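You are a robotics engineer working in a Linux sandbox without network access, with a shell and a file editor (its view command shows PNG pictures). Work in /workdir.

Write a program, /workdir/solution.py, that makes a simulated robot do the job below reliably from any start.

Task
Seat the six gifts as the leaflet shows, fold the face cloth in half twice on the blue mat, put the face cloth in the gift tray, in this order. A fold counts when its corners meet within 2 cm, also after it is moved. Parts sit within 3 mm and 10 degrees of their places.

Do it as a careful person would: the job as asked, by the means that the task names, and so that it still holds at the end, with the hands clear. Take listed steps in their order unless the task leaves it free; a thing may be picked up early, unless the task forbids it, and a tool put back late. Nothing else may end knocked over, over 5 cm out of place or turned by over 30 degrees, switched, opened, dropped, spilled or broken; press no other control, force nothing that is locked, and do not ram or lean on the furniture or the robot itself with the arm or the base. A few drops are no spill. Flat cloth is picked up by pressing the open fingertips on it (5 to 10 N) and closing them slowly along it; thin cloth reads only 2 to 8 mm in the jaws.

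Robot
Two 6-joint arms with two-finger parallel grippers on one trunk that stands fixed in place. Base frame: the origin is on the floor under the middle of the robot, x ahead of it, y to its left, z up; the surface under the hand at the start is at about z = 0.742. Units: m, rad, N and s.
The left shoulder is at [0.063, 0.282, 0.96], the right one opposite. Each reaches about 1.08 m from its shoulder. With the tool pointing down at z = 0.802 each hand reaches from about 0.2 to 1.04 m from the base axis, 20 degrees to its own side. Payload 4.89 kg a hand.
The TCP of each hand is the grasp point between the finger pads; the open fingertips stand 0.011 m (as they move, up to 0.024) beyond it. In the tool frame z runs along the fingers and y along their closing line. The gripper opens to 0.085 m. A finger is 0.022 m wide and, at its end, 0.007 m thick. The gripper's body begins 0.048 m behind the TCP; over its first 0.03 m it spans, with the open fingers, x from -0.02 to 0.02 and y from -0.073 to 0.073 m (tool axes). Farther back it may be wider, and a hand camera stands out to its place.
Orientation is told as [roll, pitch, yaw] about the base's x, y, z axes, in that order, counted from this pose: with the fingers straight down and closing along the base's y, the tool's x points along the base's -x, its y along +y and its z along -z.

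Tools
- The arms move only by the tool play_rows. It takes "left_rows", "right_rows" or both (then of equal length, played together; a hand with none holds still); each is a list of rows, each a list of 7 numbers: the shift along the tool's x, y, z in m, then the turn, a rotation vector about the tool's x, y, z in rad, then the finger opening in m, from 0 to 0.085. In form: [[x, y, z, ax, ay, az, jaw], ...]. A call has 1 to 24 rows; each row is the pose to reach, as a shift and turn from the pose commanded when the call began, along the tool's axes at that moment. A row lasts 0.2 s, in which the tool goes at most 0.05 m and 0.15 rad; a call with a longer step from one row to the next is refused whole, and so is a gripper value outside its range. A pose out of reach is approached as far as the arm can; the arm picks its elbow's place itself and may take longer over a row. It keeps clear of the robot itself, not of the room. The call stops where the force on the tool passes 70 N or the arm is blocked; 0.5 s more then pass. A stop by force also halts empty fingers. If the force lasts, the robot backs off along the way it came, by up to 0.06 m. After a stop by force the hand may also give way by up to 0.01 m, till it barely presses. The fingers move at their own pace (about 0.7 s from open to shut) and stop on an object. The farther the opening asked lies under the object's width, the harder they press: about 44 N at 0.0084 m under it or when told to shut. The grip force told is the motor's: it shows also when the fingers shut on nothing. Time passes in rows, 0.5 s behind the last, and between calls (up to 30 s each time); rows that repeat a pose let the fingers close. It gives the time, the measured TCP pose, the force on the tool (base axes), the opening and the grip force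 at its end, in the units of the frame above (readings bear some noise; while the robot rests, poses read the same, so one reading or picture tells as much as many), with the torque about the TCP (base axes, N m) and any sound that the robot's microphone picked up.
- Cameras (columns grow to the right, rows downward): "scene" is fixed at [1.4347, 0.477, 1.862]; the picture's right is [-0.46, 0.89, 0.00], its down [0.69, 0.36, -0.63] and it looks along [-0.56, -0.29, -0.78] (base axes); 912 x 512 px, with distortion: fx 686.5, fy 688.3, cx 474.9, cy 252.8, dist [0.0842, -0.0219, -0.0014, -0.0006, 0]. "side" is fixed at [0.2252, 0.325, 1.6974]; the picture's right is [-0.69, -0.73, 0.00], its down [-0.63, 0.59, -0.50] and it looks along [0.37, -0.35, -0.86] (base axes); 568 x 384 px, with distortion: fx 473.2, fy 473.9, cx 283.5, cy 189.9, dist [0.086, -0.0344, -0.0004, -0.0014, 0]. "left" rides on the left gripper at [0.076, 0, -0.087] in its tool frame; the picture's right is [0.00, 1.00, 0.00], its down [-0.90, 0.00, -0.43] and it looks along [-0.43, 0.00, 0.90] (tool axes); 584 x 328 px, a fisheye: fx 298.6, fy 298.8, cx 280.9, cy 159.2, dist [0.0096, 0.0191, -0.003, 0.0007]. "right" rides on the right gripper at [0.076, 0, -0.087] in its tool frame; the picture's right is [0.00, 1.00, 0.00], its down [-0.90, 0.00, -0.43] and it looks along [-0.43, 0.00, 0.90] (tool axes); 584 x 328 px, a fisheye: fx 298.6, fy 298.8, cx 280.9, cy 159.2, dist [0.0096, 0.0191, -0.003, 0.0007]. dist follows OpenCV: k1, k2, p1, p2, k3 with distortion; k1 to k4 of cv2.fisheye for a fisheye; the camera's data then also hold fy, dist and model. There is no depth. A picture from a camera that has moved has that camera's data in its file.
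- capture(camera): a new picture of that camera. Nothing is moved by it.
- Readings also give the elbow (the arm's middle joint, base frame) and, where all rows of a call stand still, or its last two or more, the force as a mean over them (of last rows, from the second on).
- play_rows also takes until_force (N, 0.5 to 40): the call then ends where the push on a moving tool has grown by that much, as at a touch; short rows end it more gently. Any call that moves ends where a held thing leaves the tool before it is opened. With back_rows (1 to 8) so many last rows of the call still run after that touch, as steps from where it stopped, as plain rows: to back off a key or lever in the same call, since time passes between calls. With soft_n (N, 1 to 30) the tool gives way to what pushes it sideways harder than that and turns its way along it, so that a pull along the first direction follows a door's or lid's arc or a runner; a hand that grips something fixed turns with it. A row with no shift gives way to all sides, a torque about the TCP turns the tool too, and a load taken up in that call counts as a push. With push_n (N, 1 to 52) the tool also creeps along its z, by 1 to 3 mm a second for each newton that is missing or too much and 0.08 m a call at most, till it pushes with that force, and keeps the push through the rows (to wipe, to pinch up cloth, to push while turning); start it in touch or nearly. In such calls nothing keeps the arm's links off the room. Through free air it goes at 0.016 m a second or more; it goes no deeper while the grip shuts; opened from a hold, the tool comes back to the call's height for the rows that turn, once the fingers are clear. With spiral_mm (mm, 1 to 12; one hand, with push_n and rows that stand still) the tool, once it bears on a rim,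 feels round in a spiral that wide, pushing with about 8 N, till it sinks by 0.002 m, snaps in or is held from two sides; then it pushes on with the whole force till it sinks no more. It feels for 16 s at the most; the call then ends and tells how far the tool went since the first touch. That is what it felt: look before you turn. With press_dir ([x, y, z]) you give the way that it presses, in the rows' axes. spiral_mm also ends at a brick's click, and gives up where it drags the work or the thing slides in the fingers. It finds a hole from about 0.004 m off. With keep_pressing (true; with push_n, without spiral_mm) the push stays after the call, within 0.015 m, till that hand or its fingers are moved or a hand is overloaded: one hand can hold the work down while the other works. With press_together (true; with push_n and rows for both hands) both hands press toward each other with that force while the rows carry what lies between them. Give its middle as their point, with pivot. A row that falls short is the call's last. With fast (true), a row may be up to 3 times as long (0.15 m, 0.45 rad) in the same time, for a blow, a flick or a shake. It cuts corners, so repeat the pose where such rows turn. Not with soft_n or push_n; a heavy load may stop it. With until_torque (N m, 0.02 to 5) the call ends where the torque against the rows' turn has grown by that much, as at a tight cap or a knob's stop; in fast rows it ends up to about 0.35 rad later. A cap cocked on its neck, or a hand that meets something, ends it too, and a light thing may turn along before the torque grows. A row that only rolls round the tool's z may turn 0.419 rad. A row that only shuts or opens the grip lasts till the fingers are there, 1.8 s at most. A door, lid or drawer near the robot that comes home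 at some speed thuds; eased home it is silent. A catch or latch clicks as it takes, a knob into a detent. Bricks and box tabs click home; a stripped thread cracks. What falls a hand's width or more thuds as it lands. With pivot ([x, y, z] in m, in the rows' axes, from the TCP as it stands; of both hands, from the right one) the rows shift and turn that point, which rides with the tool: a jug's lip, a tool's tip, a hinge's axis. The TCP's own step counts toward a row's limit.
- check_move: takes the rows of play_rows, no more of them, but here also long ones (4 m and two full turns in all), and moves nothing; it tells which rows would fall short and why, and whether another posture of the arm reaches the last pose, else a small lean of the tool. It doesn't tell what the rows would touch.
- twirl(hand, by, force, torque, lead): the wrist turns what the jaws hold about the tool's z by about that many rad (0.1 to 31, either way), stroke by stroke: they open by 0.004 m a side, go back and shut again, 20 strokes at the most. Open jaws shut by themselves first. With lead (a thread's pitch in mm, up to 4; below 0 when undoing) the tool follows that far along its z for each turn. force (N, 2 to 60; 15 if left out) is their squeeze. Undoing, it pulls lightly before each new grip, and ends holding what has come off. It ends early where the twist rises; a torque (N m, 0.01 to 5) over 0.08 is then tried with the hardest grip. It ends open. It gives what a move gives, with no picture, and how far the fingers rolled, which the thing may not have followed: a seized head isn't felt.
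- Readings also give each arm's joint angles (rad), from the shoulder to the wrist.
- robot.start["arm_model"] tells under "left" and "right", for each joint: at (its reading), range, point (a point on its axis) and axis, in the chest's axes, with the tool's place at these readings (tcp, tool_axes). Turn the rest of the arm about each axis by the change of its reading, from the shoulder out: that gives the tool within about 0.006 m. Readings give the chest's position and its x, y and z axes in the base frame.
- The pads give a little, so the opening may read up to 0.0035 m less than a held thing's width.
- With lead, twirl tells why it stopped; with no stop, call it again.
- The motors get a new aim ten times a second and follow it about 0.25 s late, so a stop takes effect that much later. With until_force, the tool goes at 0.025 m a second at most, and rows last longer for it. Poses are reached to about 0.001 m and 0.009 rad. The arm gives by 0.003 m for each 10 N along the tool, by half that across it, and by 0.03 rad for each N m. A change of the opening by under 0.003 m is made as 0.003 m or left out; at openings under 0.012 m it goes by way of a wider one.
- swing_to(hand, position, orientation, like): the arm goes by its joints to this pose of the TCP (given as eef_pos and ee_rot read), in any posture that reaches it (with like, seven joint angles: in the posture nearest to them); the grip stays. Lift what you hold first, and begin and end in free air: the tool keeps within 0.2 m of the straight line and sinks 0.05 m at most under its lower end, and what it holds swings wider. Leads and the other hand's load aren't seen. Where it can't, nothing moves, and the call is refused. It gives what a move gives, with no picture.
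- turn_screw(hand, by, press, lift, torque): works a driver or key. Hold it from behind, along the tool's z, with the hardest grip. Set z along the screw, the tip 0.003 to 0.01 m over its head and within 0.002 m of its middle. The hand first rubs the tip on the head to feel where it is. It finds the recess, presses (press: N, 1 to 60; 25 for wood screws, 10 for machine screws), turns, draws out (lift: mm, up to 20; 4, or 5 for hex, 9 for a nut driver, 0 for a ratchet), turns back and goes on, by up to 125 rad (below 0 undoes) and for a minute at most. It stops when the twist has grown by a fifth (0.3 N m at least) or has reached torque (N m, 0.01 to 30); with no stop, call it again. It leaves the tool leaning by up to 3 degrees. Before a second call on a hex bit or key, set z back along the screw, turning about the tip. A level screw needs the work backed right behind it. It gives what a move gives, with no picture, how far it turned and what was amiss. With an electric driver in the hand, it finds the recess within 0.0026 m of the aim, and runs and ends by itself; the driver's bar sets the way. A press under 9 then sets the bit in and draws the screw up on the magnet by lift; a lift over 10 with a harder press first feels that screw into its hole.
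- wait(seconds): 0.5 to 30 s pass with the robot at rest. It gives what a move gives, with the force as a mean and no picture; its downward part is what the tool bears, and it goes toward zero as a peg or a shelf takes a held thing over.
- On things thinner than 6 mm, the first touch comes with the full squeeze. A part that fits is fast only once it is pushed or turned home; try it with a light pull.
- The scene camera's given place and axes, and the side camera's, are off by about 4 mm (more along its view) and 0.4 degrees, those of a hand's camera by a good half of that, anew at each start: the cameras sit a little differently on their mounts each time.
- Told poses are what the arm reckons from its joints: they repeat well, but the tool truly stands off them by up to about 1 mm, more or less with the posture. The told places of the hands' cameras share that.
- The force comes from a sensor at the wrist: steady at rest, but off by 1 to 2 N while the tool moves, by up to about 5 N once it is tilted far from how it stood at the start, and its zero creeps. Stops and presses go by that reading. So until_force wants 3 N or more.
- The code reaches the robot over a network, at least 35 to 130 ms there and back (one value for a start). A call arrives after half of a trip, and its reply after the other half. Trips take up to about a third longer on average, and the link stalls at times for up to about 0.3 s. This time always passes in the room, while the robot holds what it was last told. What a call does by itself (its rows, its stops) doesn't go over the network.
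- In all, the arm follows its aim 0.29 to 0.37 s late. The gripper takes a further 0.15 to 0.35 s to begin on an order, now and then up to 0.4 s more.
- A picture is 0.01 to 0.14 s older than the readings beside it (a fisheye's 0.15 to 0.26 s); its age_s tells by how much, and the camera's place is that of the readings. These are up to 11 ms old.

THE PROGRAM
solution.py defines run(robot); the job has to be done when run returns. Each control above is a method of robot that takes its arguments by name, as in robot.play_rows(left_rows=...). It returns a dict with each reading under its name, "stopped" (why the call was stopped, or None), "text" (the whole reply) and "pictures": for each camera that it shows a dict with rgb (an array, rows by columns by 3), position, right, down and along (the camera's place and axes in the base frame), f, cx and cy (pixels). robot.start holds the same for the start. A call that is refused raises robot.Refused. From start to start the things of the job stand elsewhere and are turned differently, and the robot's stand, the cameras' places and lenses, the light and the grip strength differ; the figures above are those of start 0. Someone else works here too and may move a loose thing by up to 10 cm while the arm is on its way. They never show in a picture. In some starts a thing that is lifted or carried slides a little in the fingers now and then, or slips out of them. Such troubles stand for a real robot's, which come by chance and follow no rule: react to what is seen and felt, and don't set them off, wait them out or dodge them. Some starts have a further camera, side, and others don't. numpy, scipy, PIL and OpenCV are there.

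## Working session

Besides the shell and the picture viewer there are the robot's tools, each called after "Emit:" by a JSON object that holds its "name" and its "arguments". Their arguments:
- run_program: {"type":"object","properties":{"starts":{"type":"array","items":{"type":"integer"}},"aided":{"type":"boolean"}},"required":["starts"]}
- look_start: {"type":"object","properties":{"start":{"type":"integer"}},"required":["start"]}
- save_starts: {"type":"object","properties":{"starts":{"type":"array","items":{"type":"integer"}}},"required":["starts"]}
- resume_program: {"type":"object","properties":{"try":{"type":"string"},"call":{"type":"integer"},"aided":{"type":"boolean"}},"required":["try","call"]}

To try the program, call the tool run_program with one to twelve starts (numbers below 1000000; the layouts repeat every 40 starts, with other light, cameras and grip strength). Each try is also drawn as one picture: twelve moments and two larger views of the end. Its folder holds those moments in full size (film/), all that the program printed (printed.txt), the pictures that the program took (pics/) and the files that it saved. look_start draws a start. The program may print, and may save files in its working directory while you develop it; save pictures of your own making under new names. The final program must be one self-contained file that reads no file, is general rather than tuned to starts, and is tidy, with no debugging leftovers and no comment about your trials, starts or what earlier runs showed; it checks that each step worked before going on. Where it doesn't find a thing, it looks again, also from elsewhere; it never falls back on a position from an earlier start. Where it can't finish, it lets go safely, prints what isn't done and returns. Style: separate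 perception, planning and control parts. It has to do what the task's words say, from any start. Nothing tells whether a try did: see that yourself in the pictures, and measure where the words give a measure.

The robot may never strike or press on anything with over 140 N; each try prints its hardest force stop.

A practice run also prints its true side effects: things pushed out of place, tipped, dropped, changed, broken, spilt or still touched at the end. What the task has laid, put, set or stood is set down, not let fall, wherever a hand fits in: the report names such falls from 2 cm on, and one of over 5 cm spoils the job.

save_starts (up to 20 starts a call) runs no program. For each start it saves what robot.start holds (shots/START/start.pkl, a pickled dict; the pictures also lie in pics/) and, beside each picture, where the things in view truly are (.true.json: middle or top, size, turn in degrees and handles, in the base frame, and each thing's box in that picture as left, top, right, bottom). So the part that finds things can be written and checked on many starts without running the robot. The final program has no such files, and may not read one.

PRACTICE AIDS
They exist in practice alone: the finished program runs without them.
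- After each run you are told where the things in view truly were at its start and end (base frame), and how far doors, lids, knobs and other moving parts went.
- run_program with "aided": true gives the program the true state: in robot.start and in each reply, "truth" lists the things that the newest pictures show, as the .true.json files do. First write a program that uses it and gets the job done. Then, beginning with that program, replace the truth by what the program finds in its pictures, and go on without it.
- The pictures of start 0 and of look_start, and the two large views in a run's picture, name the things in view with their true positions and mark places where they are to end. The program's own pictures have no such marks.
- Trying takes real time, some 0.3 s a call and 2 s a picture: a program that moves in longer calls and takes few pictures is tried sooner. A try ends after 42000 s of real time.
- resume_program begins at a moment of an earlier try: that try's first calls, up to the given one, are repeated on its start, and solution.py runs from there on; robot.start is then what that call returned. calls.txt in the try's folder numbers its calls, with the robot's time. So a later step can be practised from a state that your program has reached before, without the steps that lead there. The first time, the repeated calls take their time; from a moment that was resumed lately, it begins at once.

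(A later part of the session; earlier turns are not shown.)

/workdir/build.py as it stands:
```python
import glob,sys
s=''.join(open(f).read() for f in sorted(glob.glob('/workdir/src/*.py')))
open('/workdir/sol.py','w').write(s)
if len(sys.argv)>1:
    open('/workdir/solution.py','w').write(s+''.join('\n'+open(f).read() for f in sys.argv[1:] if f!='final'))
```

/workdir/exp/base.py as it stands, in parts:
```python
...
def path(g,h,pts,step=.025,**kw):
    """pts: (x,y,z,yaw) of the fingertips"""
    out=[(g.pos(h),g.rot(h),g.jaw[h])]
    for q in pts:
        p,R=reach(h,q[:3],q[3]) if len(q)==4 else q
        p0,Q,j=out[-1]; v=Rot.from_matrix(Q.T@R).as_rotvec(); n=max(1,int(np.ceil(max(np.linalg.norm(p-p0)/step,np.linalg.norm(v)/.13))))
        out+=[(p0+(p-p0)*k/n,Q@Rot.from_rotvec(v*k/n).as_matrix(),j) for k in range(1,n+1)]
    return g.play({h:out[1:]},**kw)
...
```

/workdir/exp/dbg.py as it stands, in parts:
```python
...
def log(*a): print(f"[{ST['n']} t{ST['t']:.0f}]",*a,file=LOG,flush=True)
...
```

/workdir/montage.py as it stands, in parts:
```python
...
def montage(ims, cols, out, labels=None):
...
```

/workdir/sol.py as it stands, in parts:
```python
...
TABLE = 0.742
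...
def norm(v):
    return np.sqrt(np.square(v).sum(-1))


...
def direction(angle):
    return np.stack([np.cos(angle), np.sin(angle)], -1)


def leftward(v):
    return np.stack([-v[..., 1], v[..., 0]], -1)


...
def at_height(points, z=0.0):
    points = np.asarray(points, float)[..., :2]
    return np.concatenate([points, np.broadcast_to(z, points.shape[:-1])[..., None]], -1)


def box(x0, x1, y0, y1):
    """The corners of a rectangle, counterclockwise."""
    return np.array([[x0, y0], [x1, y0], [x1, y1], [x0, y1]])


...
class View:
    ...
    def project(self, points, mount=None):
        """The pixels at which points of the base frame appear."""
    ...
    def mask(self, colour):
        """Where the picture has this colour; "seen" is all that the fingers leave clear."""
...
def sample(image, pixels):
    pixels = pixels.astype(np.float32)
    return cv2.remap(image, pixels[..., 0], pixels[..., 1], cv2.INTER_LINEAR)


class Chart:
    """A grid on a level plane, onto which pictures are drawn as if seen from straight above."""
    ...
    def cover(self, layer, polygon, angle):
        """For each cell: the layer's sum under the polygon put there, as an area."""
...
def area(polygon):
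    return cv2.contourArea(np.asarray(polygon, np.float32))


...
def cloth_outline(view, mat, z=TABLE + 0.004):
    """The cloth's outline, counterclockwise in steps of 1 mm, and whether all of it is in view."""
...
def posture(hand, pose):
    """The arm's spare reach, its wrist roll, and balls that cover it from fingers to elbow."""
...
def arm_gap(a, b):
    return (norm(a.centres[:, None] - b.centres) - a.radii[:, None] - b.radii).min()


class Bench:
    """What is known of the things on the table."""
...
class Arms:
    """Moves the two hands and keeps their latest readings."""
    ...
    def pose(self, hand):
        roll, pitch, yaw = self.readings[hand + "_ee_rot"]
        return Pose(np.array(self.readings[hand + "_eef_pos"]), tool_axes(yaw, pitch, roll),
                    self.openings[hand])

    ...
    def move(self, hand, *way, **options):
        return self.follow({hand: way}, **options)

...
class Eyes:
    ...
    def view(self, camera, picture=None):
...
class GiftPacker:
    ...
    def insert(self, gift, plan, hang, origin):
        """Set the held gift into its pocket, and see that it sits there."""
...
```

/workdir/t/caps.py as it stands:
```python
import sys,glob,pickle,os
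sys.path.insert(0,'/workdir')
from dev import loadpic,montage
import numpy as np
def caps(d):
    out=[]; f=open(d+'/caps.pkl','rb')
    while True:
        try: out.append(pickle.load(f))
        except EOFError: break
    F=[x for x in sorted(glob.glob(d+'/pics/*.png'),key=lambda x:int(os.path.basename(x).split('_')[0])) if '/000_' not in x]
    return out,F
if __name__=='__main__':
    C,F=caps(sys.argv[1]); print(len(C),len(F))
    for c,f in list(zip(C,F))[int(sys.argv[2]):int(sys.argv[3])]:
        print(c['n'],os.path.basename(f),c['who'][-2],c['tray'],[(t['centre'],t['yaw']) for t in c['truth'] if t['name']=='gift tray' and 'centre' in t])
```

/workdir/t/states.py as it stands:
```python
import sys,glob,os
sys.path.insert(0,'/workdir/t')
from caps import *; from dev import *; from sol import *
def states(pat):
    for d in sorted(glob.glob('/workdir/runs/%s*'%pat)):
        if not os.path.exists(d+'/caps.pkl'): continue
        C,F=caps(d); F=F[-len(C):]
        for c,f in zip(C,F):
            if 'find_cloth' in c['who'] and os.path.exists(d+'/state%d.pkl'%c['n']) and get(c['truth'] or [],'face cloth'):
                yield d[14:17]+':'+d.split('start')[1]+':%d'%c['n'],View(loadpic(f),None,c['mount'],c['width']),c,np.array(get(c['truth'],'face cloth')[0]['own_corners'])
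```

View /workdir/v/m0.png

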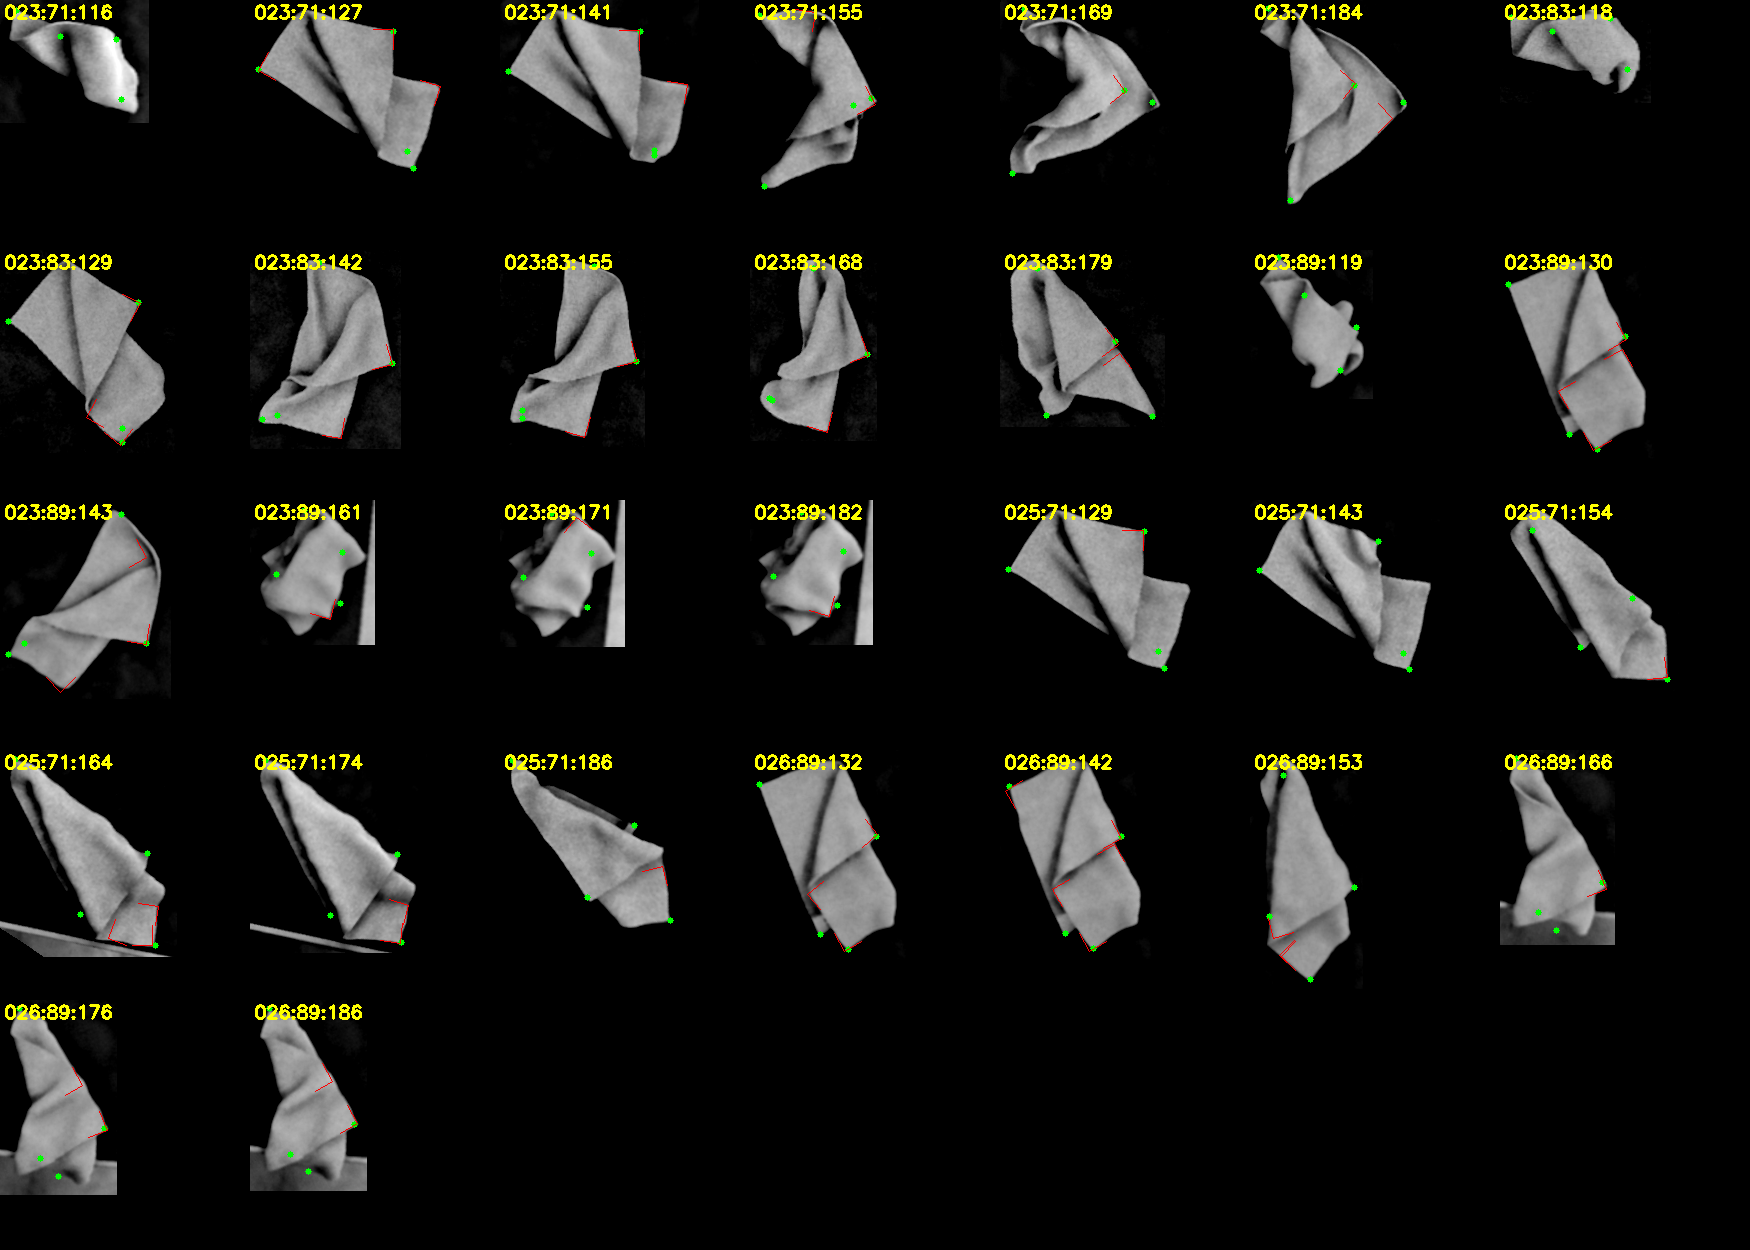

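```bash
cd /workdir && cat > t/wedge.py <<'EOF'
from states import *
def wedges(view,outline,z=TABLE+.008,S0=.05,F0=.1,LEN=.055,D=2,KI=.7):
    lo,hi=outline.min(0),outline.max(0)
    chart=Chart((*(lo+hi)/2,0.),hi-lo+.03,.0015)
    px=view.project(at_height(chart.points,z))
    shade=cv2.GaussianBlur(sample(np.log(view.rgb@np.float32([.25,.6,.15])+4),px),(0,0),.7); pink=sample(view.mask('pink'),px)
    cells=np.stack(np.meshgrid(*map(np.arange,shade.shape[::-1])),-1)
    A=np.arange(0,2*np.pi,np.pi/36); L=[];R=[]; ray=box(.006,LEN,-.0008,.0008)
    for a in A:
        n=leftward(direction(a)); out,near,deep=(sample(shade,cells+k*n) for k in (-D,D,D+5))
        step=np.maximum(np.tanh((near-out)/S0),1-sample(pink,cells-D*n))
        e=np.float32(np.maximum(step,0)*sample(pink,cells+(D+1)*n)/(1+((deep-near)/np.clip(.5*np.abs(near-out),.03,F0))**2))
        L.append(chart.cover(e,ray,a)/area(ray)); R.append(chart.cover(e,ray,a+np.pi)/area(ray))
    L,R=np.maximum(L,0),np.maximum(R,0); inner=box(.008,.035,.008,.035)
    m=ndimage.gaussian_gradient_magnitude(shade,1.1); rough=np.float32(np.maximum(np.tanh(m/.024)**2,1-pink))
    I=np.array([chart.cover(rough,inner,a)/area(inner) for a in A])
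    R=np.roll(R,18,0); R=np.max([np.roll(R,k,0)*(1-.02*k*k) for k in range(-3,4)],0)
    S=np.sqrt(L*R)*(1-KI*I)
    best=S.max(0); out=[]
    for r,c in zip(*np.nonzero((best==ndimage.maximum_filter(best,21))&(best>.4))):
        out.append((best[r,c],chart.points[r,c],A[S[:,r,c].argmax()]+np.pi/4))
    return sorted(out,key=lambda o:-o[0]),chart,shade,pink
if __name__=='__main__':
  ims=[];Ls=[]
  for name,v,c,K in states(sys.argv[1]):
    o=cloth_outline(v,c['mat'])[0]; t0=time.time(); W,ch,sh,pk=wedges(v,o)
    print(name,' '.join('%d:%d/%.2f'%(norm(K[:,:2]-p).argmin(),norm(K[:,:2]-p).min()*1000,s) for s,p,a in W[:6] if s>.55))
    im=cv2.cvtColor(np.uint8(np.clip((sh-np.median(sh[pk>.5]))*400+150,0,255)),cv2.COLOR_GRAY2BGR); im=cv2.copyMakeBorder(im,0,250,0,250,0)[:220,:220]
    for k in K: cv2.circle(im,tuple(np.int32(ch.cells(k))),3,(0,255,0),-1)
    for s,p,a in W:
        if s>.55: cv2.polylines(im,[np.int32(ch.cells(np.array([p+.03*direction(a-np.pi/4),p,p+.03*direction(a+np.pi/4)])))],0,(0,0,255),1)
    ims.append(im); Ls.append(name)
  print(time.time()-t0); montage(ims,8,'/workdir/v/m0.png',Ls)
EOF
python t/wedge.py '02[356]'
```

```text
023:71:116 0:23/0.66 2:45/0.66 2:4/0.58
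023:71:127 2:2/0.96 0:2/0.94 3:0/0.92 3:105/0.89 2:88/0.73 3:109/0.64
023:71:141 2:1/0.97 3:3/0.93 3:108/0.86 2:89/0.75 0:34/0.61 3:83/0.60
023:71:155 3:8/0.94 2:12/0.78 2:64/0.70 0:97/0.65 1:69/0.62 2:83/0.62
023:71:169 3:1/0.68 2:72/0.64 1:8/0.61 3:28/0.59
023:71:184 3:1/0.80 1:31/0.71 3:103/0.64 2:73/0.60 1:7/0.57
023:83:118 2:55/0.77 1:15/0.75 0:44/0.72 0:34/0.71 3:22/0.61
023:83:129 2:3/0.96 3:3/0.94 0:1/0.91 1:52/0.71 1:79/0.70 1:66/0.69
023:83:142 3:1/0.93 1:99/0.92 0:5/0.63 2:21/0.61 2:11/0.61 2:89/0.59
023:83:155 0:94/0.94 2:43/0.92 3:2/0.92 0:16/0.75 2:10/0.59 3:85/0.56
023:83:168 1:91/0.92 3:0/0.86 0:19/0.66 3:71/0.62 0:53/0.60 3:44/0.57
023:83:179 3:3/0.82 1:54/0.74 2:44/0.60 2:44/0.57 0:36/0.55
023:89:119 3:8/0.69 1:10/0.67 2:38/0.63 0:9/0.62 2:0/0.57
023:89:130 2:0/0.98 0:5/0.94 3:4/0.89 0:80/0.80 2:92/0.66 1:59/0.63
023:89:143 3:0/0.96 1:92/0.94 0:4/0.92 2:15/0.81 2:87/0.65 1:48/0.65
023:89:161 3:36/0.77 2:41/0.76 0:23/0.72 0:79/0.61 1:49/0.57 1:22/0.57
023:89:171 2:40/0.78 3:37/0.71 0:17/0.68 0:73/0.63 1:31/0.57 1:33/0.55
023:89:182 3:31/0.77 2:46/0.77 0:18/0.70 1:34/0.56 1:16/0.56
025:71:129 2:1/0.96 0:3/0.94 3:1/0.92 3:105/0.90 2:88/0.74 3:110/0.63
025:71:143 0:4/0.93 2:1/0.93 3:98/0.85 2:80/0.67 1:44/0.61 3:59/0.56
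025:71:154 0:5/0.95 2:35/0.68 0:57/0.65 0:59/0.62 3:38/0.60 1:56/0.60
025:71:164 0:4/0.93 0:56/0.67 3:58/0.63 1:57/0.61 1:36/0.61 3:87/0.59
025:71:174 0:3/0.92 1:37/0.67 1:56/0.61 0:52/0.60 1:65/0.59 3:11/0.57
025:71:186 2:3/0.95 1:4/0.85 1:66/0.70 3:47/0.64 0:85/0.61 2:73/0.60
026:89:132 2:0/0.98 0:3/0.96 3:4/0.89 0:80/0.80 1:59/0.63 2:92/0.63
026:89:142 2:4/0.96 0:3/0.95 3:2/0.91 0:80/0.76 1:61/0.64 3:91/0.60
026:89:153 0:4/0.98 3:0/0.75 1:34/0.70 1:57/0.65 3:73/0.63 0:57/0.61
026:89:166 3:7/0.82 3:79/0.72 1:38/0.71 0:53/0.69 2:80/0.60 2:3/0.59
026:89:176 3:4/0.87 3:72/0.77 2:0/0.68 1:37/0.63 1:34/0.62 3:55/0.57
026:89:186 3:4/0.93 3:72/0.80 2:0/0.71 2:50/0.60 1:32/0.59 1:36/0.59
0.40337538719177246
```

```bash
cd /workdir && grep -h "short" runs/02[0-3]*/log.txt | cut -c1-260 | awk '!s[substr($0,12,70)]++' | head; grep -n -B8 -m1 "short" runs/023_start65/log.txt | cut -c1-200; cat exp/e1.py | head -40
```

```text
[58 t124] find_gift !! the right hand fell short
[102 t170] find_gift !! the right hand fell short
[93 t205] travel !! the right hand fell short
[93 t205] approach !! the right hand fell short
[93 t205] seat !! the right hand fell short
[101 t218] travel !! the right hand fell short
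[101 t218] approach !! the right hand fell short
[101 t218] seat !! the right hand fell short
[87 t202] travel !! the right hand fell short [ 0.9036 -0.3728  0.8635] [ 0.887  -0.3778  0.871 ] 0.013038404270321798 [-0.072, 1.052, 0.0, 0.641, 1.545, 1.705, -0.73] (np.float64(0.026314457011477166), np.float64(0.7344631888463788))
[103 t227] travel !! the right hand fell short [ 0.9036 -0.3728  0.8635] [ 0.887  -0.3779  0.871 ] 0.013038404270321798 [-0.072, 1.052, 0.0, 0.641, 1.545, 1.705, -0.73] (np.float64(0.026314457011477166), np.float64(0.7344631888463788))
9-[49 t128] eye cream pot right [4.712 0.    0.    0.02 ]  err [0.2 0.5] 0deg foot 0.742 tilt 0
10-[57 t146]    touch -0.2 [0.6 0.6 1.5]
11-[61 t151]    seated err [0.2 0.3] 0deg foot 0.766 tilt 0
12-[63 t156] lip balm pot left [0.   0.   0.   0.02]  err [-0.4  0.2] 0deg foot 0.742 tilt 0
13-[73 t180]    touch -0.2 [ 0.2 -0.2  0.8]
14-[77 t185]    seated err [-1.7 -0.3] 0deg foot 0.766 tilt 0
15-[79 t190] honey soap right [0.   0.2  0.   0.02]  err [-0.2  0.5] 0deg foot 0.742 tilt 0
16-[82 t194] seat !! the honey soap is not in the fingers [(0.0853, 0.1), (0.0344, 0.1)]
17:[87 t202] travel !! the right hand fell short [ 0.9036 -0.3728  0.8635] [ 0.887  -0.3778  0.871 ] 0.013038404270321798 [-0.072, 1.052, 0.0, 0.641, 1.545, 1.705, -0.73] (np.float64(0.026314457011477
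def run(robot):
    g=Rig(robot); t0=time.time()
    print(robot.start['truth'])
    r=g.move('right',[0.45,-0.45,1.2]); print(r['text']); print(r.keys(), list(r['pictures']))
    g.move('left',[0.55,0.05,1.0])
    g.look('left',[0.455,0.125,0.76],0.22,np.radians(-8))
    g.look('left',[0.443,0.04,0.76],0.32,np.radians(-8))
    print(g.st['text'])
    g.look('left',[0.697,0.05,0.76],0.2,0)
    g.look('left',[0.697,0.05,0.76],0.2,0,0.8)
    g.move('left',[0.55,0.0,1.0],down(-np.pi/2))
    g.look('left',[0.56,-0.18,0.76],0.22,-np.pi/2,0.4)
    for x,y,z in [(0.50,-0.31,0.78),(0.70,-0.32,0.78),(0.68,-0.36,0.88),(0.53,-0.36,0.89)]:
        g.look('left',[x,y,z],0.17,np.radians(-93),np.radians(50))
    print(robot.check_move(left_rows=[[-1.0,0,0,0,0,0,0.08]]))
    print('real',time.time()-t0, g.st['time'])
```

```bash
cd /workdir && cat > exp/_r.py <<'EOF'
def _run(robot):
    b=Bench(); arms=Arms(robot,b); log(robot.start['text'][:900])
    now=arms.pose('right'); g=np.array([.9036,-.3728,.8635])
    rows=[[*((g-now.position)*k@now.axes),0,0,0,.05] for k in (.5,1,1.5,2,2.5)]
    log(robot.check_move(right_rows=rows)['text'][:900])
    arms.move('right',now._replace(position=g)); log(arms.pose('right').position,arms.readings['text'][:200])
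    log(arm_gap(posture('right',arms.pose('right')),posture('left',arms.pose('left'))))
EOF
python build.py exp/dbg.py exp/_r.py; cat > /tmp/a.py <<'EOF'
import sys; sys.path.insert(0,'/workdir/t')
from states import *
import re
for s in (65,71,83):
    d='runs/023_start%d'%s; C,F=caps(d)
    for l in open(d+'/log.txt'):
        if 'not in the fingers' in l:
            n=int(l[1:].split()[0]); print(s,l.strip()); nm='guest soap' if 'soap' in l else 'eye cream pot' if 'eye' in l else 'face cream jar'
            for c in C:
                if n-6<=c['n']<=n+8: print('   ',c['n'],round(c['t']),c['cam'],[(t['centre'],t['yaw']) for t in get(c['truth'] or [],nm)])
EOF
python /tmp/a.py
```

```text
65 [82 t194] seat !! the honey soap is not in the fingers [(0.0853, 0.1), (0.0344, 0.1)]
    77 185 left [([0.876, -0.381, 0.754], 38.0), ([0.707, -0.363, 0.754], -161.0)]
    79 190 right [([0.876, -0.381, 0.754], 38.0), ([0.707, -0.363, 0.754], -161.0)]
    86 199 scene [([0.876, -0.381, 0.754], 38.0), ([0.707, -0.363, 0.754], -161.0)]
    90 205 scene [([0.876, -0.381, 0.754], 38.0), ([0.707, -0.363, 0.754], -161.0)]
71 [45 t113] seat !! the eye cream pot is not in the fingers [(0.028, 0.1), (0.0851, 0.1)]
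    40 104 left [([0.886, -0.011, 0.756], -173.0)]
    42 108 left [([0.886, -0.011, 0.756], -173.0)]
    49 117 scene [([0.807, -0.041, 0.756], 176.0)]
    51 119 left [([0.807, -0.041, 0.756], 176.0)]
83 [74 t173] seat !! the honey soap is not in the fingers [(0.0853, 0.0), (0.0248, 0.0)]
    69 164 right [([0.668, -0.119, 0.754], -171.0), ([0.809, 0.041, 0.754], -91.0)]
    71 167 right [([0.668, -0.119, 0.754], -171.0), ([0.809, 0.041, 0.754], -91.0)]
    78 177 scene [([0.644, -0.187, 0.754], -171.0), ([0.809, 0.041, 0.754], -91.0)]
    79 177 side [([0.644, -0.187, 0.754], -171.0), ([0.809, 0.041, 0.754], -91.0)]
    81 182 right [([0.644, -0.187, 0.754], -171.0), ([0.809, 0.041, 0.754], -91.0)]
```

Emit:
{"name": "resume_program", "arguments": {"try": "023_start65", "call": 87, "aided": true}}

```text
start 65: the program ran to its end; ended at 203 s after 2 calls; force stops 0; side effects: none; picture: runs/028_start65/film.png
truly, at the start (base frame, m): gift tray middle [0.544, -0.135, 0.759], turned -10.0 degrees; face cream jar middle [0.722, -0.134, 0.76], turned -15.0 degrees; serum bottle middle [0.87, -0.116, 0.754], turned 129.0 degrees; eye cream pot middle [0.806, -0.263, 0.756], turned 47.0 degrees; lip balm pot middle [0.739, 0.004, 0.756], turned 23.0 degrees; guest soap middle [0.876, -0.381, 0.754], turned 38.0 degrees; guest soap middle [0.707, -0.363, 0.754], turned -161.0 degrees; face cloth middle [1.012, -0.177, 0.769], its own corners [[1.08, -0.141, 0.745], [0.971, -0.2, 0.748], [0.911, -0.217, 0.745], [1.057, -0.225, 0.745]], 21% lying open; blue mat top [0.783, -0.187, 0.742], turned 174.0 degrees; gift tray top [0.553, -0.083, 0.746], turned -10.0 degrees; gift leaflet middle [0.651, -0.512, 0.873], turned 171.0 degrees
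truly, at the end (base frame, m): gift tray middle [0.544, -0.135, 0.759], turned -10.0 degrees; face cream jar middle [0.46, -0.211, 0.784], turned -23.0 degrees; serum bottle middle [0.513, -0.22, 0.778], turned -10.0 degrees; eye cream pot middle [0.564, -0.203, 0.78], turned 37.0 degrees; lip balm pot middle [0.557, -0.253, 0.78], turned 13.0 degrees; guest soap middle [0.876, -0.381, 0.754], turned 38.0 degrees; guest soap middle [0.707, -0.363, 0.754], turned -161.0 degrees; face cloth middle [1.012, -0.177, 0.769], its own corners [[1.08, -0.141, 0.745], [0.971, -0.2, 0.748], [0.911, -0.217, 0.745], [1.057, -0.225, 0.745]], 21% lying open; blue mat top [0.783, -0.187, 0.742], turned 174.0 degrees; gift tray top [0.553, -0.083, 0.746], turned -10.0 degrees; gift leaflet middle [0.651, -0.512, 0.873], turned 171.0 degrees; label feeder middle [1.287, -0.362, 0.777], turned 174.0 degrees; address label middle [1.292, -0.319, 0.815], turned 174.0 degrees; boxed perfume middle [0.873, -0.79, 0.925], turned 91.0 degrees; boxed perfume middle [0.947, -0.797, 0.925], turned 88.0 degrees
```

```bash
cd /workdir && cat runs/028*/log.txt
```

```text
[0 t202] time: 202.2
left_eef_pos: [0.5559, -0.253, 0.8873]
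left_ee_rot: [0.002, 0.0, -0.168]
left_ft_force: [-0.1, 0.0, -0.7]
left_moment: [0.02, -0.02, 0.0]
left_width: 0.0853
left_grip_force: 0.1
left_joint angles: [0.775, 0.935, 0.0, 0.848, 1.782, 1.573, 0.607]
left_elbow: [0.3001, 0.1761, 1.212]
right_eef_pos: [0.887, -0.3779, 0.8709]
right_ee_rot: [0.0, 0.199, 0.666]
right_ft_force: [-1.2, -0.2, 0.8]
right_moment: [0.03, -0.22, 0.02]
right_width: 0.0605
right_grip_force: 0.1
right_joint angles: [-0.072, 1.052, 0.0, 0.641, 1.545, 1.705, -0.73]
right_elbow: [0.4289, -0.44, 1.171]
right hand out of reach, approached as far as the arm can: row 1 (row 1: the arm would meet the other arm; short by 0.019 m and 0.017 rad)
right joints allow a turn about the tool's z of: [3.665, -2.269]
chest position: [0.0, 0.0, 0.9601]
chest axes: [[1.0, 0.0, 0.0], [0.0, 1.0, 0.0], [0.0, 0.0, 1.0]]
[1 t202] right hand would fall short: row 1, 2, 3, 4, 5 (row 1: the arm would meet the other arm; short by 0.009 m and 0.0 rad; no clear posture reaches the last pose from here; it does with the tool turned by [0.157, -0.209, 0.0] rad about the base axes)
[2 t203] [ 0.887  -0.3779  0.8709] time: 203.3
left_eef_pos: [0.5559, -0.253, 0.8873]
left_ee_rot: [0.002, 0.0, -0.168]
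left_ft_force: [0.0, 0.1, -0.8]
left_moment: [0.01, 0.0, -0.01]
left_width: 0.0853
left_grip_force: 0.0
left_joint 
[2 t203] 0.100837753500858
[2 t203] real 1
```

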